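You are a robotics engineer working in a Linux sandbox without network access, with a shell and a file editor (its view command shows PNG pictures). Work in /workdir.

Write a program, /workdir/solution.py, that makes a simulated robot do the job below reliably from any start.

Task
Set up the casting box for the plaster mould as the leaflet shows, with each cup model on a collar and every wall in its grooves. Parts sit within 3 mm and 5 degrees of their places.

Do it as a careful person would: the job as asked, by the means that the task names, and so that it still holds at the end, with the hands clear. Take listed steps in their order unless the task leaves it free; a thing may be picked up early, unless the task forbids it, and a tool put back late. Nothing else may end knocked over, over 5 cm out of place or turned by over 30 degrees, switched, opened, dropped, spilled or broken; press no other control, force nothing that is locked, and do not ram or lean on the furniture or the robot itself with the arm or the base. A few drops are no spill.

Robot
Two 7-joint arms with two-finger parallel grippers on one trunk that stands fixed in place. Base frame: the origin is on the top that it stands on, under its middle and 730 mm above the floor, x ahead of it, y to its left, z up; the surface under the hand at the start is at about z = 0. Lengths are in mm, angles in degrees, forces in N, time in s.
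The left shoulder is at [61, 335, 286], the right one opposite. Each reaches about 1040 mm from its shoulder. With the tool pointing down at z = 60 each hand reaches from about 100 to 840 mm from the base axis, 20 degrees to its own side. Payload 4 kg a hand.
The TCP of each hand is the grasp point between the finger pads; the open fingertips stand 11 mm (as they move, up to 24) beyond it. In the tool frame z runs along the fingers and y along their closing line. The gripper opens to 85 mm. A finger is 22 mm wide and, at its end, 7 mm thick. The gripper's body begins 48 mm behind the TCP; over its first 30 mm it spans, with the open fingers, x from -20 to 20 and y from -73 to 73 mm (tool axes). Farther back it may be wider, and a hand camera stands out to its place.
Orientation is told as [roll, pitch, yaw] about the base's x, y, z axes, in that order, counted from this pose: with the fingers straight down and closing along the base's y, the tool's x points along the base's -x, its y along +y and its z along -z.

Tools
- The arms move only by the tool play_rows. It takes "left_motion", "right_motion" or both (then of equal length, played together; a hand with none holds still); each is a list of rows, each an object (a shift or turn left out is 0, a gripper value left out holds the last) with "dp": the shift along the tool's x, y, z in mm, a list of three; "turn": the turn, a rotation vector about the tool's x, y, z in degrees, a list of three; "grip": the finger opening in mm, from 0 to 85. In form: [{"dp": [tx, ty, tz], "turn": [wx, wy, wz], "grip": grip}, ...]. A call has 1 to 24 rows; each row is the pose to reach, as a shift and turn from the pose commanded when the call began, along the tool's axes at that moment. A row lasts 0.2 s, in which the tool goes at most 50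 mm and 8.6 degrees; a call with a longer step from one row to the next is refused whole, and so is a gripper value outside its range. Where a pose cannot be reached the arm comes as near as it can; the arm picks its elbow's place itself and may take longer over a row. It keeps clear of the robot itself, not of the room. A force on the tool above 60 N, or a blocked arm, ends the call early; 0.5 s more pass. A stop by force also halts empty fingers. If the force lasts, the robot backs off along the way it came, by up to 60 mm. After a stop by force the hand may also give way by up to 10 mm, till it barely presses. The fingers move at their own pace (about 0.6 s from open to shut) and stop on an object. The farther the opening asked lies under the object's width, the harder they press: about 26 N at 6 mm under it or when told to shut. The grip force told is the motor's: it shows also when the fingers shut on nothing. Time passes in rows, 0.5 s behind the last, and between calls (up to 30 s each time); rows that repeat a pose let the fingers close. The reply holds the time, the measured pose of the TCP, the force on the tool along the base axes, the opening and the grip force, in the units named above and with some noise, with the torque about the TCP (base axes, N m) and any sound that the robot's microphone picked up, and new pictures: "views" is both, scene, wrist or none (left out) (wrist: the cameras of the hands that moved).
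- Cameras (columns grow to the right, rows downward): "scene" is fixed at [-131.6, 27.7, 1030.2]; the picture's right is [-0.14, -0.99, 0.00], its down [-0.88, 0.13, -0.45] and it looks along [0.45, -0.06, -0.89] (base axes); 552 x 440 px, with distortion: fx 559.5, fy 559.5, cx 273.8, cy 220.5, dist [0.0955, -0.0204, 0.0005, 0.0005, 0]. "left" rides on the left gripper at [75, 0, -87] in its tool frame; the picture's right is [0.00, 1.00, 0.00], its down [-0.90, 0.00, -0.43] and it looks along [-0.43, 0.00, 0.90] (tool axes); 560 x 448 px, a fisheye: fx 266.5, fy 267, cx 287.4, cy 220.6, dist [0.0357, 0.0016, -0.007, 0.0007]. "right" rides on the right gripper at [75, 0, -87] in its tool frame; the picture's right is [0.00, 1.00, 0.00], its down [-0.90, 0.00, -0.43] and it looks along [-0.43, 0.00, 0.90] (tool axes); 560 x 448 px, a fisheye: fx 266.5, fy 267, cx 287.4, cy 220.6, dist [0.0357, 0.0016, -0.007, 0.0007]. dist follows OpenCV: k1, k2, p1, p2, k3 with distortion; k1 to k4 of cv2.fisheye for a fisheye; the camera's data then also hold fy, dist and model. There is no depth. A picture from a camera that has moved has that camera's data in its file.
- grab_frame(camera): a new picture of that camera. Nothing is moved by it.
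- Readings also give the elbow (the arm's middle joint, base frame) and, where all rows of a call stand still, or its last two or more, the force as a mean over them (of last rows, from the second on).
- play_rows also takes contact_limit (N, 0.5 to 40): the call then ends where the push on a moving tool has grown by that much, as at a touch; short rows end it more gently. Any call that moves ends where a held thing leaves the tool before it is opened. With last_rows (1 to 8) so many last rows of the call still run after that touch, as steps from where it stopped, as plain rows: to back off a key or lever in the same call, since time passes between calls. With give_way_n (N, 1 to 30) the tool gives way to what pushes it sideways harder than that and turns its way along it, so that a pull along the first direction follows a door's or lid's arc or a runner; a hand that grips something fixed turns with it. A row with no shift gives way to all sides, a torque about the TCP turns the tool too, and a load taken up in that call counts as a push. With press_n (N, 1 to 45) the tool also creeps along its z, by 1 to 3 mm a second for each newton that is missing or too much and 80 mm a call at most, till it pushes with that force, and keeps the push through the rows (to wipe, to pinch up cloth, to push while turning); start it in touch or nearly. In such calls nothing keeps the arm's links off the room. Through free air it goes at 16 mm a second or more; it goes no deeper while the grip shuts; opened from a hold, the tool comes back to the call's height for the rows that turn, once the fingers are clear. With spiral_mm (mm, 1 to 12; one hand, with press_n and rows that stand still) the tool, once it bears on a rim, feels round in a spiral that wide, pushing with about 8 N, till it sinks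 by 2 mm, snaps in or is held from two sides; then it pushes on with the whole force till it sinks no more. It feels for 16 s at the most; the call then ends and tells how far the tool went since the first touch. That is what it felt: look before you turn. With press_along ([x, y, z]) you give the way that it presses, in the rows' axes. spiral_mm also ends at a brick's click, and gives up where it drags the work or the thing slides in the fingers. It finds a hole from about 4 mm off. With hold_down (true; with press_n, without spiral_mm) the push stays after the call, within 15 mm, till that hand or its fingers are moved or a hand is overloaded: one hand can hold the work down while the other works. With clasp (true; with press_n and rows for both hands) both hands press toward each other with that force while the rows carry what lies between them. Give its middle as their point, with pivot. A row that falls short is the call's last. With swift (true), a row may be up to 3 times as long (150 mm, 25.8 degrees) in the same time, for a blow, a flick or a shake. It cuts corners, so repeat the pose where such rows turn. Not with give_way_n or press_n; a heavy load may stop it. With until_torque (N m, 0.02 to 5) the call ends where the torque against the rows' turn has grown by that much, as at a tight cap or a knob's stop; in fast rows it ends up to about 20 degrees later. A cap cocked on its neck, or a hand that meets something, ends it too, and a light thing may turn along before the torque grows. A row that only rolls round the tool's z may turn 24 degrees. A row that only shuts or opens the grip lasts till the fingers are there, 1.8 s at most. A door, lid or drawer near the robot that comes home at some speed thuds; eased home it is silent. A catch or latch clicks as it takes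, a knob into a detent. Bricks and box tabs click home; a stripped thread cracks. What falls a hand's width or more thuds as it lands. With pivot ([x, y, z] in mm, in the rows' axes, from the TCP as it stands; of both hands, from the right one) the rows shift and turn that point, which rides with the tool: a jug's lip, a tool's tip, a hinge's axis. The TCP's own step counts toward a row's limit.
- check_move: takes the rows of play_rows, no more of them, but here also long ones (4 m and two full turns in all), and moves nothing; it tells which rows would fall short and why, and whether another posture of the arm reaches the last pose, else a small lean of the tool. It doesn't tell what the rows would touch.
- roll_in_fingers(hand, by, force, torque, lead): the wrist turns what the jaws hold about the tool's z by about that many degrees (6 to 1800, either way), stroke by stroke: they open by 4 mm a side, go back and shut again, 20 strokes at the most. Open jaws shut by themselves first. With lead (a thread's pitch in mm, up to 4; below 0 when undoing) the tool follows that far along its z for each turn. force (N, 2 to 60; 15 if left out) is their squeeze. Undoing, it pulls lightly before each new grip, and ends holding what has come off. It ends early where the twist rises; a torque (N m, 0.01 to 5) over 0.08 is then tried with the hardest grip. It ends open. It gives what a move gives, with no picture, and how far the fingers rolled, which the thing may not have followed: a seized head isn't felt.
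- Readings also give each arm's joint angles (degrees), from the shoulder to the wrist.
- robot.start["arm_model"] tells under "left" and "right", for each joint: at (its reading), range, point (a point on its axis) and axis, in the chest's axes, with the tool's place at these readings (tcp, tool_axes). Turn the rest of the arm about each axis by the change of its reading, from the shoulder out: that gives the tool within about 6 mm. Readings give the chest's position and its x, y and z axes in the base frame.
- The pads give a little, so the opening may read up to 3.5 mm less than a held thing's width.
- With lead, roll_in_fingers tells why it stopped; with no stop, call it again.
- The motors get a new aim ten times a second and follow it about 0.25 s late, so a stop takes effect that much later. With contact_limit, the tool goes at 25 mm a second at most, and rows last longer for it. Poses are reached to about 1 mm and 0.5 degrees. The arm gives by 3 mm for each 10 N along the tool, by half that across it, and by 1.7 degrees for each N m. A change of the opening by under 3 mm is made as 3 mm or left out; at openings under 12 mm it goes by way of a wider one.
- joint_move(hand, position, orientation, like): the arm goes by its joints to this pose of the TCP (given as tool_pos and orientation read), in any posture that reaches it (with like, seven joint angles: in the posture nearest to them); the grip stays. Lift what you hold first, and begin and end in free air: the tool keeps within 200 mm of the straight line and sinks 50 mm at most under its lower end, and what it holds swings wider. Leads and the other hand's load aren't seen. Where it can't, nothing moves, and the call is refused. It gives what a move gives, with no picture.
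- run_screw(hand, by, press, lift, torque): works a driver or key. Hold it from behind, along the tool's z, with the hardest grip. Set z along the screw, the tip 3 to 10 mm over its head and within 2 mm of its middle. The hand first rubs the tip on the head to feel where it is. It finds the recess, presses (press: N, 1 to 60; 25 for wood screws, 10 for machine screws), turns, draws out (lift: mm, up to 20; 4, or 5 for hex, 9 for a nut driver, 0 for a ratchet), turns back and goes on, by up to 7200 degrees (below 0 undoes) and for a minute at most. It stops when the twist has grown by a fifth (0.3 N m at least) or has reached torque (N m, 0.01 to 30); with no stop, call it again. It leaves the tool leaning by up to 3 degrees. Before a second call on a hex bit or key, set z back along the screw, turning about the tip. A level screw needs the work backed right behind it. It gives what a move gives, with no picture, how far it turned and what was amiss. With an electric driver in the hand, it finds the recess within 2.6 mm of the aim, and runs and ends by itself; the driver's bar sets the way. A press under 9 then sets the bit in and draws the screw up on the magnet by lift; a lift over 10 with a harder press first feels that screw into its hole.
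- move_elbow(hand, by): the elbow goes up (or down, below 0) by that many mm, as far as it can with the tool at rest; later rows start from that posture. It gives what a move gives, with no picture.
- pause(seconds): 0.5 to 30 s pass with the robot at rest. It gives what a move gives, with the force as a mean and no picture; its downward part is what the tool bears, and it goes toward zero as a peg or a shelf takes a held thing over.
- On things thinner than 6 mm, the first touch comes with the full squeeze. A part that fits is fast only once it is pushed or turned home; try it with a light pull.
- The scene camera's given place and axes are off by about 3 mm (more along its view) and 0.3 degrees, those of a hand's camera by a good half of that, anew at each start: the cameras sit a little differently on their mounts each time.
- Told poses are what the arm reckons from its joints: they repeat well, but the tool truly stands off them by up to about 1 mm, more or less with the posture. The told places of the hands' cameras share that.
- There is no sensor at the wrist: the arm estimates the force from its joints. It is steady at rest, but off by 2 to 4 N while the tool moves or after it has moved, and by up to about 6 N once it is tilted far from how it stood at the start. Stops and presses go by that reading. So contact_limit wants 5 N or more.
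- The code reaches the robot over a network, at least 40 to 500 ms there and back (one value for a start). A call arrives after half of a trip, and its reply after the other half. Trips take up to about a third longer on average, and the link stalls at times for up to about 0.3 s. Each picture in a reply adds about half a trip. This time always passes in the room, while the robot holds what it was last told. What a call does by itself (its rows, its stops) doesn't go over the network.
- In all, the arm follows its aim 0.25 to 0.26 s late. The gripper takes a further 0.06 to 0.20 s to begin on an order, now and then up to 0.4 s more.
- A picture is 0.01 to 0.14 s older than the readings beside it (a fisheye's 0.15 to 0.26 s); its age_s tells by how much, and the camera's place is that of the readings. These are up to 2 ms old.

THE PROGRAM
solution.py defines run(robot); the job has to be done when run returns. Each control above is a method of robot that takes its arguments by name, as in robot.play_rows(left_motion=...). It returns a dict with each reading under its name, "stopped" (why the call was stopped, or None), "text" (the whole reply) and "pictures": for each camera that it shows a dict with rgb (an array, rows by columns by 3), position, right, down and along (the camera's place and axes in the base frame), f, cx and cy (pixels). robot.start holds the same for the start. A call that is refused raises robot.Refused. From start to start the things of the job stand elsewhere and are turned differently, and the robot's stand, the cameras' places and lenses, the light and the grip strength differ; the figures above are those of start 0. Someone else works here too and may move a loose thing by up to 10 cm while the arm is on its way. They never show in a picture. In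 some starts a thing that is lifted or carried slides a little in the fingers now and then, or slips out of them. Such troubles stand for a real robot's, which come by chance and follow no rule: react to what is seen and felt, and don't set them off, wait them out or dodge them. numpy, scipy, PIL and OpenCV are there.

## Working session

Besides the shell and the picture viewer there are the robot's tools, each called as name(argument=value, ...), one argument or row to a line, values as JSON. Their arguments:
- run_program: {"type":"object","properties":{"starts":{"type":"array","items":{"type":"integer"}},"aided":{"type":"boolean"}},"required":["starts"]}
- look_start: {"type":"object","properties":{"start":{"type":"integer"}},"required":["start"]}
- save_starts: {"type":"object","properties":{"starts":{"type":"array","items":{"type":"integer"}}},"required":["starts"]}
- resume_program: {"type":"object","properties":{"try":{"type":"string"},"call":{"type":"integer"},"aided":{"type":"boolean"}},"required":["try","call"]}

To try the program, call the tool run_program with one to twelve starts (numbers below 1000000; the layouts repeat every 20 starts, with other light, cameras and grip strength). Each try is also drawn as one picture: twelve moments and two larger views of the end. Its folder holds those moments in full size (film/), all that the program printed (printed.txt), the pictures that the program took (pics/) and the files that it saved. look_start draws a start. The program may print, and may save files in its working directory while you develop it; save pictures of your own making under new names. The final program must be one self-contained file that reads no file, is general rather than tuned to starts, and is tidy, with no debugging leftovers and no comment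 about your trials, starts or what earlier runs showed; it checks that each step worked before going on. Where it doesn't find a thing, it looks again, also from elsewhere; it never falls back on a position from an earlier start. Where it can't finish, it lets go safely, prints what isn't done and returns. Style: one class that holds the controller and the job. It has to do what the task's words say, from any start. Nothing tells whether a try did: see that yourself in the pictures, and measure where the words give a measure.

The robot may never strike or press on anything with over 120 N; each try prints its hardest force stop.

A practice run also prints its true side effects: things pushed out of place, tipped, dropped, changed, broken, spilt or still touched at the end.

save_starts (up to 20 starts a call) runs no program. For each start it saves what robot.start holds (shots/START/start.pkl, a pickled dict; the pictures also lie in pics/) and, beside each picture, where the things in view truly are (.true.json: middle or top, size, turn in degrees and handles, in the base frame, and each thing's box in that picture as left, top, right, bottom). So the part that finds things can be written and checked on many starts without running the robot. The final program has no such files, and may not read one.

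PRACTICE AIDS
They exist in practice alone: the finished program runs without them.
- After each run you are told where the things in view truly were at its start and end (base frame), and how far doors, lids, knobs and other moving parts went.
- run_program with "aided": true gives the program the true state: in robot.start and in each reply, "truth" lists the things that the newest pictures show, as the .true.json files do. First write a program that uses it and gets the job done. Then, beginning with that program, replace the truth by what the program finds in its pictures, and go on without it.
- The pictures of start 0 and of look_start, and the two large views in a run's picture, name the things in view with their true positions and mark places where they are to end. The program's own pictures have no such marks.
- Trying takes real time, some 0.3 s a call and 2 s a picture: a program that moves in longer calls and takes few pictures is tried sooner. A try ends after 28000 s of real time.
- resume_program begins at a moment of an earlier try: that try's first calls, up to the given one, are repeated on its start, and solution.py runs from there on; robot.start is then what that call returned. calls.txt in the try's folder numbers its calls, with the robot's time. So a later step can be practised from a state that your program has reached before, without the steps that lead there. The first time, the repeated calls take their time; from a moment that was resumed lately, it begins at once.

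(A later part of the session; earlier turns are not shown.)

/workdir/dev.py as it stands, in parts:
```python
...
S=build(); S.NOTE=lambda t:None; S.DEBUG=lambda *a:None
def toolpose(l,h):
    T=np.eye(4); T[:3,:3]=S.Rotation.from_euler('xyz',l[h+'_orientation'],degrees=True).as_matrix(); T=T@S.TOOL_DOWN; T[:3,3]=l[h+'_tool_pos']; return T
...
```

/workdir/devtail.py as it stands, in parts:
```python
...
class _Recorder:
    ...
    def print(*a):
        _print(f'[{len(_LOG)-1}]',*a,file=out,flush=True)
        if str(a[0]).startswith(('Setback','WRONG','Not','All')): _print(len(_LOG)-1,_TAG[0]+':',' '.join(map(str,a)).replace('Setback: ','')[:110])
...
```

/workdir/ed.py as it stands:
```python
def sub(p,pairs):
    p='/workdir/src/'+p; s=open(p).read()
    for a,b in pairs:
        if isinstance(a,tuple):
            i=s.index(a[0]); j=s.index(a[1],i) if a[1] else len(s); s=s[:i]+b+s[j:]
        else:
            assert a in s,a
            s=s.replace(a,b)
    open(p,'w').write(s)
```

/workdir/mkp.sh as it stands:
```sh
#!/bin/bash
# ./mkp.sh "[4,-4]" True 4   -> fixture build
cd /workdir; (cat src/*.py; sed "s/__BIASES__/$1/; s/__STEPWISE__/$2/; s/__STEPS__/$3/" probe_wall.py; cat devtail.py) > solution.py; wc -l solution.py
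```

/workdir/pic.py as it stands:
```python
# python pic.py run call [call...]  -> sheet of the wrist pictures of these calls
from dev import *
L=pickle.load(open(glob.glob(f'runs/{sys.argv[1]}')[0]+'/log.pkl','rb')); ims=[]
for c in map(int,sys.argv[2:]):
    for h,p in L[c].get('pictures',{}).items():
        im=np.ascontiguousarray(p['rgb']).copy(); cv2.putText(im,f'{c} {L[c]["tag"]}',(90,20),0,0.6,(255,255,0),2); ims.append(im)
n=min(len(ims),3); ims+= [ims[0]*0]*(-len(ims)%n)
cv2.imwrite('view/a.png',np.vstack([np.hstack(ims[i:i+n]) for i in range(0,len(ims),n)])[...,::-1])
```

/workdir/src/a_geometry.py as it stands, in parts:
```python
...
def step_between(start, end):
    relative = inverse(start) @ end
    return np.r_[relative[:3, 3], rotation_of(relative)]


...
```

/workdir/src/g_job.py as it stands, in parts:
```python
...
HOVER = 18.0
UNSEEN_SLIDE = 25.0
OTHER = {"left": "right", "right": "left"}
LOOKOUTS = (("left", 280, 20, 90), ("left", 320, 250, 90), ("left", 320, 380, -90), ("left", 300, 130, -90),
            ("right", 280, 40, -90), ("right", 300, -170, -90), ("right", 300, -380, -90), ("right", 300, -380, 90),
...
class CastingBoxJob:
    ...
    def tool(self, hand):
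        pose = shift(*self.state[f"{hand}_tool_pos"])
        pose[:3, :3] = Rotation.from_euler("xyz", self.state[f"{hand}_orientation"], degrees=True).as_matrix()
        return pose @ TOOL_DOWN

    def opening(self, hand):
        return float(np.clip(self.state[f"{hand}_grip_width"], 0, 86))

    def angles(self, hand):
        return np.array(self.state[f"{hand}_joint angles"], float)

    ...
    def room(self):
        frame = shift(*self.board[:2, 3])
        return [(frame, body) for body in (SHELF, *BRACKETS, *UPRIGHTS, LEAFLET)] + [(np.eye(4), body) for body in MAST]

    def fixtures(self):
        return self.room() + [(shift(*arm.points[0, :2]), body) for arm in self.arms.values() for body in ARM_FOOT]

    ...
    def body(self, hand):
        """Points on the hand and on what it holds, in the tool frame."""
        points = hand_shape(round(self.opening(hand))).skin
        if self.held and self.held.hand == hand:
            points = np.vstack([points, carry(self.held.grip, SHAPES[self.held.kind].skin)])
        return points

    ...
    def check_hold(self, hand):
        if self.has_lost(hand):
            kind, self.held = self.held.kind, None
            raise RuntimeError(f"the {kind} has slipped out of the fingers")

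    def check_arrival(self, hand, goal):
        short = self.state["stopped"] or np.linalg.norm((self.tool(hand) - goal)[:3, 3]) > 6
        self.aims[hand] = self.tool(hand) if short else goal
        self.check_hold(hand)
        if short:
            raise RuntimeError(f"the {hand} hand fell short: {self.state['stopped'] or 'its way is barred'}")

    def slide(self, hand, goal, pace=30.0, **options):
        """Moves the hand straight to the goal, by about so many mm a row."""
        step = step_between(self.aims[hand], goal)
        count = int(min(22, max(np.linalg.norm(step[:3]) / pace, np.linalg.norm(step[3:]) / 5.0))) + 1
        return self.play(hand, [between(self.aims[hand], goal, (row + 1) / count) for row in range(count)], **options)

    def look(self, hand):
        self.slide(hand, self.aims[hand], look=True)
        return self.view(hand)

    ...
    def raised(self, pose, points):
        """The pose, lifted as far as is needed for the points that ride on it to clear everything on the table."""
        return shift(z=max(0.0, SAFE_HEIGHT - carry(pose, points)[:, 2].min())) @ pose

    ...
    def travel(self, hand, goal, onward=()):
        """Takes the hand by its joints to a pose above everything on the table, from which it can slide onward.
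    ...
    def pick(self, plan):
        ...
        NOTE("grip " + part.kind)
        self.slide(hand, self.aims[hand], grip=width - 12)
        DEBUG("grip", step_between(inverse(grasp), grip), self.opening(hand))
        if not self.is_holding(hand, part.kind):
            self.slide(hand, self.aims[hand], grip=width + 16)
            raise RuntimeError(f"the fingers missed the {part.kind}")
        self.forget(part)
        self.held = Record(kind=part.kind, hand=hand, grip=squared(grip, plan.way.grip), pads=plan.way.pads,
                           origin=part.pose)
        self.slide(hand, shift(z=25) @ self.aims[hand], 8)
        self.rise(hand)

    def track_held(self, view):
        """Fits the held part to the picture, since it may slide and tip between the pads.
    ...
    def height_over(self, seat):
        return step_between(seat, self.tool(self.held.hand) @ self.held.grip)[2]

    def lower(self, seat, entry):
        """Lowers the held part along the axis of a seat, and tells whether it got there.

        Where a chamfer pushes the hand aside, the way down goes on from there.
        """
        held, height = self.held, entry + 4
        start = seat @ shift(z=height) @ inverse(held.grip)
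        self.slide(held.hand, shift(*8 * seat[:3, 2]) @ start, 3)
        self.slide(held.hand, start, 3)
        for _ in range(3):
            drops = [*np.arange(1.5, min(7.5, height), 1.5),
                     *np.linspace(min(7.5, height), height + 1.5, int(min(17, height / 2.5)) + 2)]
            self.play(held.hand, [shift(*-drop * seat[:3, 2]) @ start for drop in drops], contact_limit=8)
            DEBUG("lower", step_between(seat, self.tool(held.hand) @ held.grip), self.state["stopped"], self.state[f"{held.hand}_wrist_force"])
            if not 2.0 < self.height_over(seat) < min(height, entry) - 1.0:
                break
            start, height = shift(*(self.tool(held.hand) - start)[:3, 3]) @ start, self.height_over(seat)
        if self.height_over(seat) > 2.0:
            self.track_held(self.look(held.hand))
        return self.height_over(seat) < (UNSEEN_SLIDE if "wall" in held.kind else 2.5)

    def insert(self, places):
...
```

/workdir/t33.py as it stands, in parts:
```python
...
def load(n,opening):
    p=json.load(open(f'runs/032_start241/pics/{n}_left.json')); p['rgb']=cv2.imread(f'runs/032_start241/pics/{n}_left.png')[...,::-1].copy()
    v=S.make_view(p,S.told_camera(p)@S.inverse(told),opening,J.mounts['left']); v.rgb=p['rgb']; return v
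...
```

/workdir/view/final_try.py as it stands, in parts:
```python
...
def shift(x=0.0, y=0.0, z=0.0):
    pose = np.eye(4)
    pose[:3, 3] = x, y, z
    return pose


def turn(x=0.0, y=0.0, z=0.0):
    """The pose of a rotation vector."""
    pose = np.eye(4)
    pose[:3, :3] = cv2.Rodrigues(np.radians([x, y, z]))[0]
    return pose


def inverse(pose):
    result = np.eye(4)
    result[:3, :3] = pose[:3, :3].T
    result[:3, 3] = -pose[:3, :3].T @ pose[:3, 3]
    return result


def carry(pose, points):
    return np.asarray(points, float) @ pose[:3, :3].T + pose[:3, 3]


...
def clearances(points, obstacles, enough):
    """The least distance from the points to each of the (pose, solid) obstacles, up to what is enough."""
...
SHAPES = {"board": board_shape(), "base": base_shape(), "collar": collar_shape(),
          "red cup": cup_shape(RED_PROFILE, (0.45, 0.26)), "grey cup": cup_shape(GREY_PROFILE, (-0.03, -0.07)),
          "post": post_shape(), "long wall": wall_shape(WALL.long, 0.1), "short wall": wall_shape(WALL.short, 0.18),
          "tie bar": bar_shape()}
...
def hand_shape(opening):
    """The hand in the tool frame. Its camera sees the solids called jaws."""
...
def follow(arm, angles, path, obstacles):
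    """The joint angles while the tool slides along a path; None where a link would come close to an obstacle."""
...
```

resume_program(
  try="runs/033_start241",
  call=211,
)

```text
start 241: the program ran to its end; ended at 1017 s after 167 calls; force stops 0; side effects: none; picture: runs/034_start241/film.png
truly, at the start (base frame, mm): casting base middle [246.0, -15.0, 35.0], turned -17.0 degrees; model collar middle [271.0, -202.0, 19.0], turned -84.0 degrees; cup model middle [175.0, -371.0, 26.0], turned -54.0 degrees; model collar middle [282.0, -292.0, 19.0], turned -151.0 degrees; cup model middle [418.0, -416.0, 32.0], turned 40.0 degrees; corner post middle [350.0, -230.0, 68.0], turned -98.0 degrees; corner post middle [350.0, -315.0, 68.0], turned -93.0 degrees; corner post middle [435.0, -230.0, 68.0], turned 2.0 degrees; corner post middle [435.0, -315.0, 68.0], turned 7.0 degrees; long wall middle [435.0, 255.0, 66.0], turned -90.0 degrees; long wall middle [375.0, 255.0, 66.0], turned -90.0 degrees; short wall middle [315.0, 255.0, 66.0], turned -90.0 degrees; short wall middle [255.0, 255.0, 66.0], turned -90.0 degrees; tie bar middle [465.0, 75.0, 19.0], turned -92.0 degrees; tie bar middle [478.0, -117.0, 19.0], turned -93.0 degrees; mould board middle [360.0, -35.0, 6.0], turned -90.0 degrees
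truly, at the end (base frame, mm): casting base middle [245.0, -15.0, 35.0], turned -17.0 degrees; model collar middle [284.0, -27.0, 38.0], turned -116.0 degrees; cup model middle [205.0, -3.0, 69.0], turned 49.0 degrees; model collar middle [205.0, -3.0, 37.0], turned 12.0 degrees; cup model middle [283.0, -27.0, 65.0], turned 158.0 degrees; corner post middle [356.0, 14.0, 77.0], turned 163.0 degrees; corner post middle [321.0, -101.0, 77.0], turned 73.0 degrees; corner post middle [133.0, -44.0, 73.0], turned -17.0 degrees; corner post middle [168.0, 71.0, 74.0], turned -107.0 degrees; long wall middle [262.0, 42.0, 73.0], turned 163.0 degrees; long wall middle [227.0, -72.0, 73.0], turned 163.0 degrees; short wall middle [306.0, 255.0, 66.0], turned -90.0 degrees; short wall middle [245.0, 255.0, 66.0], turned -90.0 degrees; tie bar middle [465.0, 75.0, 19.0], turned -92.0 degrees; tie bar middle [478.0, -117.0, 19.0], turned -93.0 degrees; blue t-shirt middle [328.0, -626.0, 32.0], its own corners (two of the hem, then the upper outer ends) [[249.0, -630.0, 1.0], [321.0, -622.0, 1.0], [377.0, -724.0, 1.0], [273.0, -549.0, 1.0]], the middle of its top edge [412.0, -648.0, 5.0], 20% lying open
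16 lower long wall: WRONG by design: bias 4 toward the camera's end
23 lower long wall: fixture puts the wall back.
54 lower long wall: WRONG by design: bias -4 toward the camera's end
61 lower long wall: fixture puts the wall back.
91 lower long wall: WRONG by design: bias 0 toward the camera's end
98 lower long wall: fixture puts the wall back.
137 approach long wall: a short wall is not where it was.
167 check: All parts are in their places.
real 293 cpu 47 calls 168 pics 71
```

```bash
cd /workdir && grep -E 'depth|end |held|found|Setback|lower|gone|other' runs/034_start241/log.txt | cut -c1-140 | head -90; python pic.py 034_start241 18 20 22 56 58 60
```

```text
[12] held [ -2.24   0.63 -10.44  -0.02  -0.23  -0.04] 0.78 0.81
[15] held [ 0.01 -0.05  0.36  0.    0.04 -0.05] 0.82 0.82
[16] held [ 0.01 -0.04  0.46 -0.    0.05 -0.05] 0.78 0.79
[17] depth -4.0 True force [ 0.59 -1.12 -0.52] torque [-0.19  0.03 -0.34]
[17] held [ 0.04 -0.04  0.55  0.    0.04 -0.05] 0.79 0.79
[18] depth 6.0 True force [ 0.34  0.02 -5.11] torque [-0.04  0.14 -0.32]
[18] held [ 0.66 -0.1   1.72  0.    0.13 -0.06] 0.79 0.79
[19] depth 12.0 True force [ 0.39 -1.15 -6.11] torque [-0.26  0.25 -0.25]
[19] held [ 1.44 -0.05  5.58  0.    0.22 -0.04] 0.7 0.72
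[20] depth 20.0 True force [ 1.02 -1.96 -4.43] torque [-0.27  0.2  -0.19]
[20] held [ 1.51  0.03 10.1   0.    0.34 -0.01] 0.61 0.67
[21] depth 30.0 True force [-2.73 -0.73 -5.96] torque [-0.11  0.46 -0.23]
[21] held [ 1.06  0.51  5.47 -0.01  0.15 -0.08] 0.43 0.59
[22] depth 42.0 True force [-1.92 -1.71 -2.78] torque [-0.23  0.18 -0.25]
[22] held [-2.21 -0.13  3.73  0.    0.05 -0.04] 0.3 0.45
[23] end 36.63589958171346
[23] held [-3.42  0.25  7.99 -0.    0.07 -0.  ] 0.22 0.32
[23] Setback: fixture puts the wall back.
[40] found long wall [435.74 243.02  23.91] 0 0.73
[50] held [ 0.15  0.12  1.02 -0.    0.04 -0.  ] 0.71 0.8
[53] held [ 0.14 -0.04  0.9   0.    0.05 -0.06] 0.82 0.83
[54] held [ 0.07 -0.04  0.78 -0.    0.04 -0.06] 0.77 0.78
[55] depth -4.0 True force [ 0.69 -0.83 -0.11] torque [-0.25 -0.2  -0.1 ]
[55] held [-1.77 -0.04  1.12  0.    0.02 -0.06] 0.76 0.76
[56] depth 6.0 True force [ 0.84 -1.   -6.93] torque [-0.44 -0.41 -0.08]
[56] held [-0.37 -0.1   0.64 -0.    0.04 -0.04] 0.73 0.75
[57] depth 12.0 True force [ 2.32 -2.29 -3.59] torque [-0.44 -0.66 -0.14]
[57] held [-1.88 -0.07 -1.68 -0.   -0.15  0.01] 0.73 0.75
[58] depth 20.0 True force [-0.6  -2.24 -4.3 ] torque [-0.47 -0.25 -0.12]
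[58] held [-0.98  0.   -3.99 -0.   -0.25  0.06] 0.64 0.72
[59] depth 30.0 True force [ 2.67 -0.94 -6.08] torque [-0.3  -0.4  -0.09]
[59] held [-0.72 -0.07 -6.95  0.   -0.25 -0.01] 0.61 0.75
[60] depth 42.0 True force [ 4.96 -3.09 -5.75] torque [-0.39 -0.54 -0.08]
[60] held [  1.19   0.16  -5.02   0.73 -11.22   0.04] 0.5 0.75
[61] end 36.05512068393247
[61] held [  3.6   -0.13  -4.65  -0.12 -16.82   0.04] 0.47 0.77
[61] Setback: fixture puts the wall back.
[77] found long wall [370.96 256.47  23.94] 0 0.78
[87] held [ -2.11  -0.66 -10.65   0.01  -0.19   0.01] 0.81 0.83
[90] held [ 0.21 -0.05  0.08 -0.    0.01  0.04] 0.77 0.81
[91] held [ 0.15 -0.05  0.12 -0.    0.    0.04] 0.79 0.81
[92] depth -4.0 True force [-0.4   1.79  0.29] torque [ 0.19  0.25 -0.21]
[92] held [-0.01 -0.06  0.46 -0.    0.    0.03] 0.76 0.81
[93] depth 6.0 True force [-0.59  3.43 -1.32] torque [ 0.45  0.22 -0.24]
[93] held [ 0.2  -0.05  0.54 -0.    0.01  0.02] 0.75 0.79
[94] depth 12.0 True force [-0.47  1.41 -1.42] torque [ 0.11  0.22 -0.16]
[94] held [ 0.14 -0.02  0.47 -0.    0.01  0.04] 0.77 0.79
[95] depth 20.0 True force [-0.91  1.43 -0.63] torque [ 0.2   0.35 -0.09]
[95] held [ 0.24 -0.04  0.75 -0.    0.01  0.02] 0.7 0.72
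[96] depth 30.0 True force [-2.39  1.26 -1.87] torque [ 0.12  0.5  -0.02]
[96] held [ 0.19 -0.02  0.55 -0.   -0.01  0.05] 0.74 0.77
[97] depth 42.0 True force [-1.44  3.57  0.76] torque [ 0.49  0.34 -0.09]
[97] held [ 0.14 -0.08  0.59  0.    0.05 -0.01] 0.78 0.78
[98] end 0.7376581214594502
[98] held [ 0.   -0.06  0.98  0.    0.05 -0.02] 0.82 0.84
[98] Setback: fixture puts the wall back.
[114] found long wall [431.88 242.79  23.98] 0 0.76
[124] held [ -2.27  -0.64 -10.73   0.01  -0.18  -0.  ] 0.74 0.79
[127] held [ 0.13 -0.06  0.26  0.   -0.    0.04] 0.75 0.79
[128] held [ 0.19 -0.06  0.65 -0.    0.    0.03] 0.77 0.81
[131] lower [ 0.02 -0.05 -0.06 -0.14  0.24  0.19] None [-2.5, -2.0, 2.6]
[137] other short wall [253.37 254.86  23.65] 0.36 148
[137] Setback: a short wall is not where it was.
[141] gone short wall [253.37 254.86  23.65] 0.35 264
[141] found short wall [247.7  254.58  24.12] 3 0.58
[151] held [ -2.11  -0.65 -10.95   0.01  -0.18  -0.  ] 0.79 0.82
[154] held [ 0.6  -0.06 -0.58  0.    0.08  0.  ] 0.76 0.77
[155] held [ 0.62 -0.07 -0.28 -0.    0.07  0.  ] 0.7 0.73
[158] lower [-0.05  0.06  0.32 -0.01 -0.15  0.12] stopped in row 23 (left hand): the force on the tool changed by as much as was asked; the 
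```

View /workdir/view/a.png

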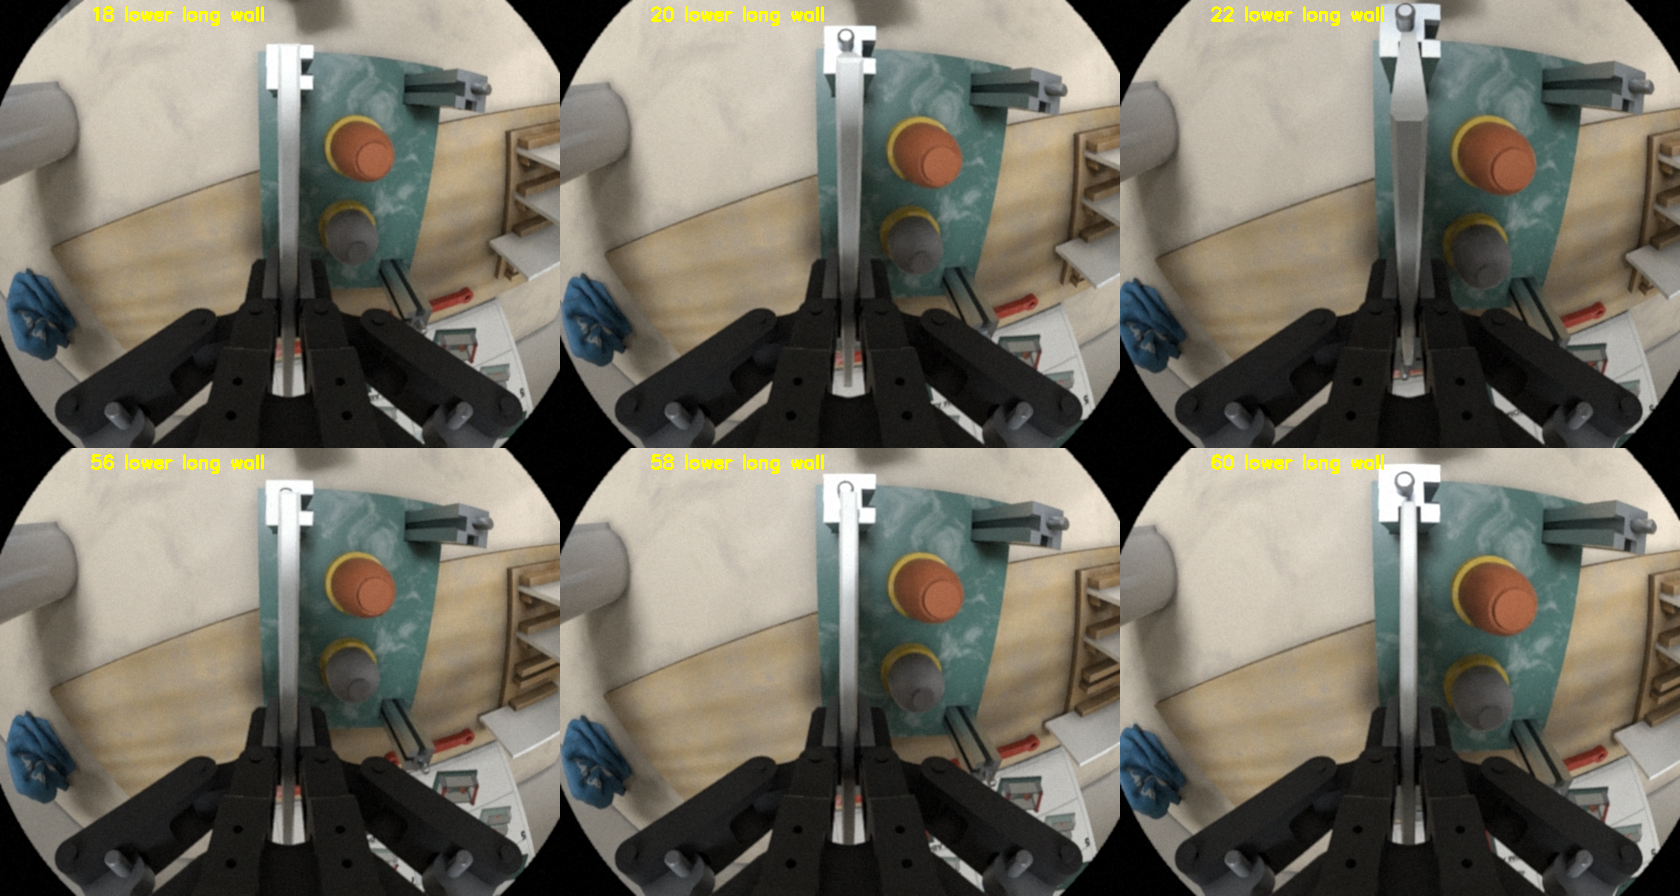

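```bash
cd /workdir && cat > t37.py <<'EOF'
# slides seen in held parts, and heights at which walls stopped
import glob,re,os,pickle,numpy as np
stops=[]
for d in sorted(glob.glob('runs/0[123]*')):
    k=int(d[5:8])
    if k<16 or k in (27,28,29,34) or not os.path.exists(d+'/log.pkl'): continue
    tags=[l['tag'] for l in pickle.load(open(d+'/log.pkl','rb'))]
    for line in open(d+'/log.txt'):
        m=re.match(r'\[(\d+)\] held \[(.*)\] ([-\d.]+) ([-\d.]+)',line)
        if m and 'wall' not in tags[int(m[1])]:
            v=np.array(m[2].split(),float)
            if np.abs(v[:3]).max()>3.5 or np.abs(v[3:]).max()>3: print(d[5:],m[1],tags[int(m[1])],v.round(1),m[3],m[4])
        m=re.match(r'\[(\d+)\] lower .*?\[([^\]]*)\] (True|False|None|stopped)',line)
        if m and 'wall' in tags[int(m[1])]: stops.append((float(m[2].split()[2]),d[5:],m[1],tags[int(m[1])][6:]))
print(len(stops),[s for s in stops if s[0]>2.2])
EOF
python t37.py
```

```text
018_start31 93 hover red cup [ 1.  -0.  -4.9 -0.   0.3  0. ] 0.83 0.83
022_start31 80 hover grey cup [ 0.4 -0.  -4.7 -0.   0.2  0. ] 0.8 0.81
024_start53 170 carry post [ -0.7   0.2 -25.7   0.6  -0.    0. ] 0.42 0.87
026_start62 156 carry post [-0.   0.  -3.7  0.  -1.   0. ] 0.89 0.89
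033_start247 109 carry red cup [-0.2 -0.  -6.  -0.1 -0.8 -0. ] 0.81 0.83
033_start247 131 carry post [ -1.1   0.2 -25.8   0.5  -0.4   0. ] 0.45 0.83
158 [(3.04, '022_start31', '245', 'long wall'), (2.94, '022_start31', '246', 'long wall'), (7.26, '023_start35', '279', 'short wall'), (7.26, '023_start35', '280', 'short wall'), (86.34, '023_start35', '304', 'short wall'), (87.18, '023_start35', '310', 'short wall'), (88.82, '023_start35', '316', 'short wall'), (85.83, '023_start35', '322', 'short wall'), (89.66, '023_start35', '328', 'short wall'), (5.55, '023_start44', '224', 'long wall'), (5.15, '023_start44', '225', 'long wall'), (6.5, '024_start59', '271', 'short wall'), (6.5, '024_start59', '272', 'short wall'), (85.47, '026_start64', '299', 'short wall'), (4.5, '030_start80', '247', 'long wall'), (4.5, '030_start80', '248', 'long wall'), (4.87, '031_start125', '249', 'long wall'), (4.87, '031_start125', '250', 'long wall'), (7.52, '031_start126', '234', 'long wall'), (7.52, '031_start126', '235', 'long wall'), (4.01, '033_start256', '282', 'short wall'), (4.11, '033_start256', '283', 'short wall'), (5.33, '033_start256', '304', 'short wall'), (5.33, '033_start256', '305', 'short wall')]
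```

```bash
cd /workdir && python - <<'EOF'
from ed import sub
sub('g_job.py', [
('''UNSEEN_SLIDE = 25.0
''', '''UNSEEN_SLIDE = 25.0
DIPS = ((-1.5, 4, 14), (-1.5, -3, 14), (2, -3, 14), (2, -4, 0))
'''),
('''        """Points on the hand and on what it holds, in the tool frame."""
        points = hand_shape(round(self.opening(hand))).skin
        if self.held and self.held.hand == hand:
            points = np.vstack([points, carry(self.held.grip, SHAPES[self.held.kind].skin)])
''', '''        """Points on the hand and on what it holds, as low as that may droop, in the tool frame."""
        points, held = hand_shape(round(self.opening(hand))).skin, self.held
        if held and held.hand == hand:
            points = np.vstack([points, carry(held.grip @ shift(z=-held.droop), SHAPES[held.kind].skin)])
'''),
('''                           origin=part.pose)
''', '''                           origin=part.pose, droop=0.0)
'''),
(('''    def lower(self, seat, entry):''', '''        for _ in range(3):
            drops'''), '''    def thread(self, mouth):
        """Dips the held wall into the mouths of its grooves, one end after the other, and tells whether that went well.

        Each of the dips tells how far out and how high the first end is, and how far the second end rises above it.
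        """
        held, hand = self.held, self.held.hand
        length = np.ptp(SHAPES[held.kind].edges[:, 0])
        for end in (1, -1):
            path = [mouth @ shift(end * (length / 2 + out), 0, high) @ turn(y=end * np.degrees(rise / length)) @
                    shift(-end * length / 2) @ inverse(held.grip) for out, high, rise in DIPS]
            if (clearances(carry(path[0], self.body(hand)), self.fixtures(), 10).min() > 8 and
                    follow(self.arms[hand], self.angles(hand), path, self.room())):
                return all(self.slide(hand, pose, 3, contact_limit=8) for pose in path)
        return False

    def lower(self, seat, entry):
        """Lowers the held part along the axis of a seat, and tells whether it got there.

        Where a chamfer pushes the hand aside, the way down goes on from there. A wall that rides on a post is hardly
        felt: it tips between the pads until it jams halfway down.
        """
        held, is_wall = self.held, "wall" in self.held.kind
        self.slide(held.hand, seat @ shift(z=entry + 12) @ inverse(held.grip), 3)
        height = entry - 5 if is_wall and self.thread(seat @ shift(z=entry)) else entry + 4
        start = seat @ shift(z=height) @ inverse(held.grip)
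        self.slide(held.hand, start, 3)
'''),
('''        if self.height_over(seat) > 2.0:
            self.track_held(self.look(held.hand))
        return self.height_over(seat) < (UNSEEN_SLIDE if "wall" in held.kind else 2.5)
''', '''        if is_wall and UNSEEN_SLIDE < self.height_over(seat) < entry - 15:
            held.droop = self.height_over(seat)
            raise RuntimeError(f"the {held.kind} has tipped in the fingers")
        if self.height_over(seat) > 2.0:
            self.track_held(self.look(held.hand))
        return self.height_over(seat) < (UNSEEN_SLIDE if is_wall else 2.5)
'''),
('''        held = self.held
        goal = held.origin @ inverse(held.grip)
        if np.linalg.norm((goal - self.aims[held.hand])[:2, 3]) > 10 or self.aims[held.hand][2, 3] > goal[2, 3] + 35:
            self.travel(held.hand, self.raised(goal, self.body(held.hand)), [goal])
            self.slide(held.hand, shift(z=35) @ goal)
        for _ in range(3):
            self.slide(held.hand, shift(z=-3) @ goal, 2.5, contact_limit=8)
            if self.tool(held.hand)[2, 3] < goal[2, 3] + 5:
''', '''        hand, goal = self.held.hand, self.held.origin @ inverse(self.held.grip)
        above = shift(z=35 + self.held.droop) @ goal
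        if np.linalg.norm((goal - self.aims[hand])[:2, 3]) > 10 or self.aims[hand][2, 3] > above[2, 3]:
            self.travel(hand, self.raised(goal, self.body(hand)), [goal])
            self.slide(hand, above)
        for _ in range(3):
            self.slide(hand, shift(z=-3) @ goal, 2.5, contact_limit=8)
            if self.tool(hand)[2, 3] < goal[2, 3] + 5:
'''),
])
EOF
python final.py view/final_try.py; ./mkp.sh "[3.5,-3.5,3.5,-3.5]" False 6
```

```text
used once: ['class', '__init__']
1639 lines
1725 solution.py
```

resume_program(
  try="runs/033_start241",
  call=211,
)

```text
start 241: the program ran to its end; ended at 1123 s after 233 calls; force stops 0; side effects: none; picture: runs/035_start241/film.png
truly, at the start (base frame, mm): casting base middle [246.0, -15.0, 35.0], turned -17.0 degrees; model collar middle [271.0, -202.0, 19.0], turned -84.0 degrees; cup model middle [175.0, -371.0, 26.0], turned -54.0 degrees; model collar middle [282.0, -292.0, 19.0], turned -151.0 degrees; cup model middle [418.0, -416.0, 32.0], turned 40.0 degrees; corner post middle [350.0, -230.0, 68.0], turned -98.0 degrees; corner post middle [350.0, -315.0, 68.0], turned -93.0 degrees; corner post middle [435.0, -230.0, 68.0], turned 2.0 degrees; corner post middle [435.0, -315.0, 68.0], turned 7.0 degrees; long wall middle [435.0, 255.0, 66.0], turned -90.0 degrees; long wall middle [375.0, 255.0, 66.0], turned -90.0 degrees; short wall middle [315.0, 255.0, 66.0], turned -90.0 degrees; short wall middle [255.0, 255.0, 66.0], turned -90.0 degrees; tie bar middle [465.0, 75.0, 19.0], turned -92.0 degrees; tie bar middle [478.0, -117.0, 19.0], turned -93.0 degrees; mould board middle [360.0, -35.0, 6.0], turned -90.0 degrees
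truly, at the end (base frame, mm): casting base middle [245.0, -15.0, 35.0], turned -17.0 degrees; model collar middle [284.0, -27.0, 38.0], turned -116.0 degrees; cup model middle [205.0, -3.0, 69.0], turned 49.0 degrees; model collar middle [205.0, -3.0, 37.0], turned 12.0 degrees; cup model middle [283.0, -27.0, 65.0], turned 158.0 degrees; corner post middle [356.0, 13.0, 77.0], turned 163.0 degrees; corner post middle [320.0, -101.0, 77.0], turned 73.0 degrees; corner post middle [133.0, -44.0, 73.0], turned -17.0 degrees; corner post middle [168.0, 71.0, 74.0], turned -107.0 degrees; long wall middle [226.0, -72.0, 73.0], turned 163.0 degrees; long wall middle [261.0, 42.0, 73.0], turned -17.0 degrees; short wall middle [337.0, -44.0, 75.0], turned -107.0 degrees; short wall middle [151.0, 14.0, 71.0], turned -107.0 degrees; tie bar middle [148.0, 14.0, 120.0], turned -107.0 degrees; tie bar middle [338.0, -44.0, 124.0], turned -107.0 degrees; blue t-shirt middle [328.0, -626.0, 32.0], its own corners (two of the hem, then the upper outer ends) [[249.0, -630.0, 1.0], [321.0, -622.0, 1.0], [377.0, -724.0, 1.0], [273.0, -549.0, 1.0]], the middle of its top edge [412.0, -648.0, 5.0], 20% lying open
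16 lower long wall: WRONG by design: bias 3.5 toward the camera's end
40 lower long wall: WRONG by design: bias -3.5 toward the camera's end
48 lower long wall: the long wall has tipped in the fingers.
79 lower long wall: WRONG by design: bias 3.5 toward the camera's end
87 lower long wall: the long wall has tipped in the fingers.
119 lower long wall: WRONG by design: bias -3.5 toward the camera's end
233 check: All parts are in their places.
real 392 cpu 45 calls 234 pics 69
```

```bash
cd /workdir && cat > t38.py <<'EOF'
# tool poses and forces during the lowering of walls
from dev import *
L=pickle.load(open(glob.glob(f'runs/{sys.argv[1]}')[0]+'/log.pkl','rb'))
for i in range(int(sys.argv[2]),int(sys.argv[3])):
    l=L[i]
    if l['call'][0]!='play_rows': continue
    h='left' if 'left_motion' in l['call'][1] else 'right'; T=toolpose(l,h)
    if i==int(sys.argv[2]): T0=T
    print(i,l['tag'][:6],S.step_between(T0,T).round(1),np.array(l[h+'_wrist_force'])@T[:3,:3],'STOP' if l['stopped'] else '')
EOF
for r in "16 25" "40 49" "79 88" "119 128"; do python t38.py 035_start241 $r; echo; done; grep -E 'lower|found|seat post' runs/035_start241/log.txt | cut -c1-110 | head -24
```

```text
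16 hover  [0. 0. 0. 0. 0. 0.] [ 1.6  -2.59 -0.53] 
17 lower  [ 3.6 -1.2  5.5 -0.3 -0.3 -0. ] [-0.09 -1.65  0.09] 
18 lower  [-1.3 -2.   6.8  0.   4.  -0.4] [ 1.93 -2.16  0.5 ] 
19 lower  [-0.9 -1.8 14.3  0.   3.9 -0.4] [ 1.32 -0.59 -0.73] 
20 lower  [-4.9 -1.3 13.9  0.   4.  -0.4] [ 2.06 -2.15 -1.8 ] 
21 lower  [ 1.6 -2.3 21.8 -0.3 -0.4 -0.2] [-0.25 -1.49 -0.01] 
22 lower  [ 4.1 -1.7 22.8 -0.3 -0.4 -0.2] [-0.14 -2.15 -0.42] 
23 lower  [  1.   -1.1 103.   -0.2  -0.4  -0.3] [-3.33 -0.55 -5.54] 
24 releas [  1.   -1.  103.2  -0.2  -0.3  -0.3] [ 0.87 -1.21 -0.63] 

40 hover  [0. 0. 0. 0. 0. 0.] [ 0.3   1.58 -0.71] 
41 lower  [-2.4 -0.2  6.1  0.   0.   0. ] [-0.04  2.52 -1.02] 
42 lower  [-7.6 -0.6  7.2 -0.2  4.3 -0. ] [ 1.4   0.72 -0.17] 
43 lower  [-6.8 -0.3 12.4 -0.1  3.8 -0. ] [-0.53  1.56 -6.48] 
44 lower  [-10.7  -0.1  12.4  -0.2   3.7  -0. ] [ 0.71 -0.11 -5.06] 
45 lower  [-4.4 -0.7 20.7 -0.3 -0.6 -0.1] [-0.7  -0.41 -6.11] 
46 lower  [-2.8 -0.7 22.  -0.4 -0.7 -0.1] [-1.52  2.05 -7.21] 
47 lower  [-1.  -0.  66.5 -0.6 -0.4 -0.2] [-0.28  4.4  -3.79] STOP
48 lower  [-1.   0.1 66.5 -0.2 -0.3 -0.2] [-0.34  2.51 -3.11] STOP

79 hover  [0. 0. 0. 0. 0. 0.] [-0.98  0.83 -1.42] 
80 lower  [ 4.1 -0.   5.2  0.   0.   0. ] [-2.14  0.86  0.06] 
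81 lower  [ 8.2  0.4  6.3  0.  -4.6  0.1] [-1.83  1.6  -0.29] 
82 lower  [ 8.2  0.5 12.2  0.  -4.   0.1] [-0.21  1.14 -4.8 ] 
83 lower  [11.6  0.3 11.8 -0.1 -4.   0.2] [-2.1   3.22 -3.09] 
84 lower  [ 5.1  0.4 19.2 -0.   0.3  0.1] [-0.78  0.9  -4.12] 
85 lower  [ 3.6  0.5 20.2  0.1  0.3 -0. ] [ 0.    2.33 -5.21] 
86 lower  [ 1.7 -0.4 67.   0.3  0.2  0.2] [-5.32  1.85 -3.33] STOP
87 lower  [ 1.2 -0.4 66.9  0.2  0.3  0.2] [-2.5   1.1  -3.67] STOP

119 hover  [0. 0. 0. 0. 0. 0.] [-1.83  2.55 -0.13] 
120 lower  [-3.3  1.2  6.2 -0.  -0.1  0. ] [ 0.22 -0.37 -1.3 ] 
121 lower  [-8.   1.   7.1 -0.1  4.4  0. ] [-0.26  1.51 -2.33] 
122 lower  [-8.3  0.9 13.8 -0.1  4.4  0. ] [ 0.57  0.77 -0.15] 
123 lower  [-12.1   0.5  14.2   0.    4.4   0. ] [ 1.01  1.79 -0.41] 
124 lower  [-5.1  0.3 22.4  0.1  0.3  0.1] [-1.04  2.22 -2.13] 
125 lower  [-3.2  0.3 22.7  0.1  0.4  0.1] [-0.64  1.57 -1.12] 
126 lower  [ -1.9   0.9 102.9   0.1   0.1  -0. ] [ 1.75  2.21 -6.77] 
127 releas [ -1.9   0.8 102.9   0.1   0.1  -0. ] [-1.32  3.03 -2.63] 

[16] seat post [ 0.55 -0.59  0.71 -0.19 -0.22  0.4 ] 0.79 57
[16] seat post [0. 0. 0. 0. 0. 0.] 0.0 0
[23] lower [ 2.16  0.31  0.67  0.02 -0.07  0.1 ] None [2.9, -1.5, 5.6]
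[40] seat post [-1.15  0.02  0.28 -0.04 -0.07 -0.19] 0.7 54
[40] seat post [0. 0. 0. 0. 0. 0.] 0.0 0
[47] lower [-1.05  1.   37.61  0.35 -0.3   0.08] stopped in row 16 (left hand): the force on the tool changed 
[48] lower [-1.21  0.55 37.61 -0.05 -0.2   0.08] stopped in row 4 (left hand): the force on the tool changed b
[65] found long wall [373.61 265.24  23.89] 1 0.76
[79] seat post [-1.39  0.15  0.05  0.06  0.27 -0.51] 0.76 57
[79] seat post [0. 0. 0. 0. 0. 0.] 0.0 0
[86] lower [-1.27  0.77 36.2   0.2  -0.27 -0.15] stopped in row 16 (left hand): the force on the tool changed 
[87] lower [-1.67  0.68 36.31  0.1  -0.37 -0.15] stopped in row 4 (left hand): the force on the tool changed b
[105] found long wall [372.07 279.71  23.71] 1 0.76
[119] seat post [-1.58  0.15 -0.02  0.05  0.21 -0.5 ] 0.76 57
[119] seat post [0. 0. 0. 0. 0. 0.] 0.0 0
[126] lower [-1.21  0.44  1.03 -0.02 -0.02 -0.07] None [0.9, -2.6, 6.8]
[133] seat post [-0.6  -0.62 -0.5  -0.13 -0.03 -0.08] 0.85 291
[133] seat post [-0.48 -0.15 -0.51  0.06  0.25 -0.35] 0.76 291
[133] seat post [-0.71 -0.29 -0.72 -0.01 -0.07 -0.07] 0.71 237
[133] seat post [ 0.6  -0.32 -0.45  0.02 -0.4   0.76] 0.79 161
[147] seat post [ 0.34 -0.13  0.74  0.02 -0.35 -0.09] 0.94 149
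[147] seat post [0. 0. 0. 0. 0. 0.] 0.0 3
[154] lower [-0.34  0.65 -0.17  0.15 -0.09  0.04] None [-2.3, -2.5, 6.6]
[171] seat post [-0.96 -1.13  1.08 -0.12  0.55 -0.1 ] 0.85 153
```

```bash
cd /workdir && sed -i 's/^DIPS = .*/DIPS = ((-3, 4, 14), (-3, -3, 14), (3, -3, 14), (3, -4, 0))/' src/g_job.py && ./mkp.sh "[-3,3,-3,3,-3,3]" False 6
```

```text
1725 solution.py
```

resume_program(
  try="runs/033_start241",
  call=211,
)

```text
start 241: the program ran to its end; ended at 923 s after 160 calls; force stops 0; side effects: none; picture: runs/036_start241/film.png
truly, at the start (base frame, mm): casting base middle [246.0, -15.0, 35.0], turned -17.0 degrees; model collar middle [271.0, -202.0, 19.0], turned -84.0 degrees; cup model middle [175.0, -371.0, 26.0], turned -54.0 degrees; model collar middle [282.0, -292.0, 19.0], turned -151.0 degrees; cup model middle [418.0, -416.0, 32.0], turned 40.0 degrees; corner post middle [350.0, -230.0, 68.0], turned -98.0 degrees; corner post middle [350.0, -315.0, 68.0], turned -93.0 degrees; corner post middle [435.0, -230.0, 68.0], turned 2.0 degrees; corner post middle [435.0, -315.0, 68.0], turned 7.0 degrees; long wall middle [435.0, 255.0, 66.0], turned -90.0 degrees; long wall middle [375.0, 255.0, 66.0], turned -90.0 degrees; short wall middle [315.0, 255.0, 66.0], turned -90.0 degrees; short wall middle [255.0, 255.0, 66.0], turned -90.0 degrees; tie bar middle [465.0, 75.0, 19.0], turned -92.0 degrees; tie bar middle [478.0, -117.0, 19.0], turned -93.0 degrees; mould board middle [360.0, -35.0, 6.0], turned -90.0 degrees
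truly, at the end (base frame, mm): casting base middle [245.0, -15.0, 35.0], turned -17.0 degrees; model collar middle [284.0, -27.0, 38.0], turned -116.0 degrees; cup model middle [205.0, -3.0, 69.0], turned 49.0 degrees; model collar middle [206.0, -3.0, 37.0], turned 12.0 degrees; cup model middle [284.0, -27.0, 65.0], turned 158.0 degrees; corner post middle [356.0, 14.0, 77.0], turned 163.0 degrees; corner post middle [321.0, -101.0, 77.0], turned 73.0 degrees; corner post middle [134.0, -44.0, 73.0], turned -17.0 degrees; corner post middle [169.0, 71.0, 74.0], turned -107.0 degrees; long wall middle [228.0, -73.0, 73.0], turned 163.0 degrees; long wall middle [263.0, 42.0, 73.0], turned -17.0 degrees; short wall middle [339.0, -43.0, 75.0], turned -107.0 degrees; short wall middle [151.0, 14.0, 71.0], turned -107.0 degrees; tie bar middle [148.0, 14.0, 121.0], turned -107.0 degrees; tie bar middle [339.0, -44.0, 124.0], turned -107.0 degrees; blue t-shirt middle [328.0, -626.0, 32.0], its own corners (two of the hem, then the upper outer ends) [[249.0, -630.0, 1.0], [321.0, -622.0, 1.0], [377.0, -724.0, 1.0], [273.0, -549.0, 1.0]], the middle of its top edge [412.0, -648.0, 5.0], 20% lying open
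16 lower long wall: WRONG by design: bias -3 toward the camera's end
40 lower long wall: WRONG by design: bias 3 toward the camera's end
68 lower short wall: WRONG by design: bias -3 toward the camera's end
92 lower short wall: WRONG by design: bias 3 toward the camera's end
120 lower tie bar: WRONG by design: bias -3 toward the camera's end
142 lower tie bar: WRONG by design: bias 3 toward the camera's end
160 check: All parts are in their places.
real 263 cpu 29 calls 161 pics 51
```

```bash
cd /workdir && for r in "68 77" "92 101"; do python t38.py 036_start241 $r; echo; done; ./mkp.sh "[3,-3,3,-3]" False 6
```

```text
68 hover  [0. 0. 0. 0. 0. 0.] [ 2.34 -0.22 -0.29] 
69 lower  [-2.5 -1.3  6.2  0.   0.   0. ] [ 2.23  1.06 -1.22] 
70 lower  [-10.2  -1.3   6.6   0.    7.4  -0.1] [ 1.92  1.71 -0.08] 
71 lower  [-10.   -1.4  14.9  -0.1   7.4  -0.1] [ 2.13  0.42 -1.44] 
72 lower  [-15.8  -1.3  14.   -0.1   7.4  -0.1] [ 2.36 -0.06 -1.91] 
73 lower  [-4.5 -1.  22.  -0.2 -0.  -0.1] [ 1.43  1.54 -0.12] 
74 lower  [-2.  -0.6 23.2 -0.1  0.1 -0.1] [ 0.42  1.64 -0.93] 
75 lower  [ -1.7  -0.7 103.3  -0.2   0.1  -0.2] [ 5.09  2.71 -6.93] 
76 releas [ -1.6  -0.5 103.   -0.1   0.1  -0.2] [ 1.95  0.81 -2.91] 

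92 hover  [0. 0. 0. 0. 0. 0.] [ 0.86  1.48 -0.56] 
93 lower  [ 5.   1.9  5.1  0.3  0.3 -0.1] [-0.01  0.67  0.4 ] 
94 lower  [-2.3  2.5  9.   0.3  7.7 -0.1] [ 1.08  0.51 -1.87] 
95 lower  [-0.5  2.4 15.3  0.4  7.6 -0.1] [ 0.84 -0.58 -0.3 ] 
96 lower  [-6.5  2.3 17.1  0.4  7.6 -0.1] [ 2.21 -0.21 -1.2 ] 
97 lower  [ 6.7  2.4 21.   0.4 -0.  -0.2] [-0.61  0.73 -2.75] 
98 lower  [ 9.4  2.4 22.2  0.4 -0.1 -0.2] [-0.67  0.78 -1.39] 
99 lower  [ 28.7   1.6 100.2   0.2  -0.2  -0.2] [-1.44  1.52 -1.5 ] STOP
100 releas [30.5  1.3 99.6  0.2 -0.3 -0.2] [-0.42  1.37 -1.15] 

1725 solution.py
```

resume_program(
  try="runs/033_start241",
  call=211,
)

```text
start 241: the program ran to its end; ended at 928 s after 154 calls; force stops 0; side effects: none; picture: runs/037_start241/film.png
truly, at the start (base frame, mm): casting base middle [246.0, -15.0, 35.0], turned -17.0 degrees; model collar middle [271.0, -202.0, 19.0], turned -84.0 degrees; cup model middle [175.0, -371.0, 26.0], turned -54.0 degrees; model collar middle [282.0, -292.0, 19.0], turned -151.0 degrees; cup model middle [418.0, -416.0, 32.0], turned 40.0 degrees; corner post middle [350.0, -230.0, 68.0], turned -98.0 degrees; corner post middle [350.0, -315.0, 68.0], turned -93.0 degrees; corner post middle [435.0, -230.0, 68.0], turned 2.0 degrees; corner post middle [435.0, -315.0, 68.0], turned 7.0 degrees; long wall middle [435.0, 255.0, 66.0], turned -90.0 degrees; long wall middle [375.0, 255.0, 66.0], turned -90.0 degrees; short wall middle [315.0, 255.0, 66.0], turned -90.0 degrees; short wall middle [255.0, 255.0, 66.0], turned -90.0 degrees; tie bar middle [465.0, 75.0, 19.0], turned -92.0 degrees; tie bar middle [478.0, -117.0, 19.0], turned -93.0 degrees; mould board middle [360.0, -35.0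, 6.0], turned -90.0 degrees
truly, at the end (base frame, mm): casting base middle [245.0, -15.0, 35.0], turned -17.0 degrees; model collar middle [284.0, -27.0, 38.0], turned -116.0 degrees; cup model middle [205.0, -3.0, 69.0], turned 49.0 degrees; model collar middle [206.0, -3.0, 37.0], turned 12.0 degrees; cup model middle [284.0, -27.0, 65.0], turned 158.0 degrees; corner post middle [356.0, 13.0, 77.0], turned 163.0 degrees; corner post middle [321.0, -102.0, 77.0], turned 73.0 degrees; corner post middle [133.0, -43.0, 73.0], turned -18.0 degrees; corner post middle [169.0, 72.0, 74.0], turned -107.0 degrees; long wall middle [226.0, -72.0, 73.0], turned 163.0 degrees; long wall middle [262.0, 43.0, 73.0], turned -18.0 degrees; short wall middle [152.0, 15.0, 71.0], turned -107.0 degrees; tie bar middle [339.0, -44.0, 124.0], turned 73.0 degrees; tie bar middle [148.0, 15.0, 121.0], turned -107.0 degrees; blue t-shirt middle [328.0, -626.0, 32.0], its own corners (two of the hem, then the upper outer ends) [[249.0, -630.0, 1.0], [321.0, -622.0, 1.0], [377.0, -724.0, 1.0], [273.0, -549.0, 1.0]], the middle of its top edge [412.0, -648.0, 5.0], 20% lying open; wall holder middle [345.0, 255.0, 28.0], turned -90.0 degrees
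16 lower long wall: WRONG by design: bias 3 toward the camera's end
40 lower long wall: WRONG by design: bias -3 toward the camera's end
68 lower short wall: WRONG by design: bias 3 toward the camera's end
92 lower short wall: WRONG by design: bias -3 toward the camera's end
154 check: All parts are in their places.
real 266 cpu 27 calls 155 pics 49
```

```bash
cd /workdir && cp -r src src_bak_037 && python final.py && wc -l solution.py && python -c "import ast;ast.parse(open('solution.py').read())" && ls
```

```text
used once: ['class', '__init__']
1639 lines
1638 solution.py
cache
cache_short.pkl
cam.py
contacts.pkl
dev.py
devtail.py
dims.py
ed.py
final.py
final_candidate_1.py
held.pkl
heldset.py
jm.py
kin.py
m241.pkl
mk.sh
mkp.sh
mv.py
pic.py
pics
probe_drop.py
probe_topple.py
probe_wall.py
replay.py
runs
sheet.py
shots
show.py
showlog.py
sim.py
solution.py
src
src_bak_016
src_bak_023
src_bak_026
src_bak_029
src_bak_031
src_bak_037
start0
state241.pkl
t1.py
t10.py
t11.py
t12.py
t13.py
t14.py
t15.py
t16.py
t17.py
t18.py
t19.py
t2.py
t20.py
t21.py
t22.py
t23.py
t24.py
t25.py
t26.py
t27.py
t28.py
t29.py
t3.py
t30.py
t31.py
t32.py
t33.py
t34.py
t35.py
t36.py
t37.py
t38.py
t4.py
t5.py
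t6.py
t7.py
t8.py
t9.py
view
walls.pkl
wallset.py
```

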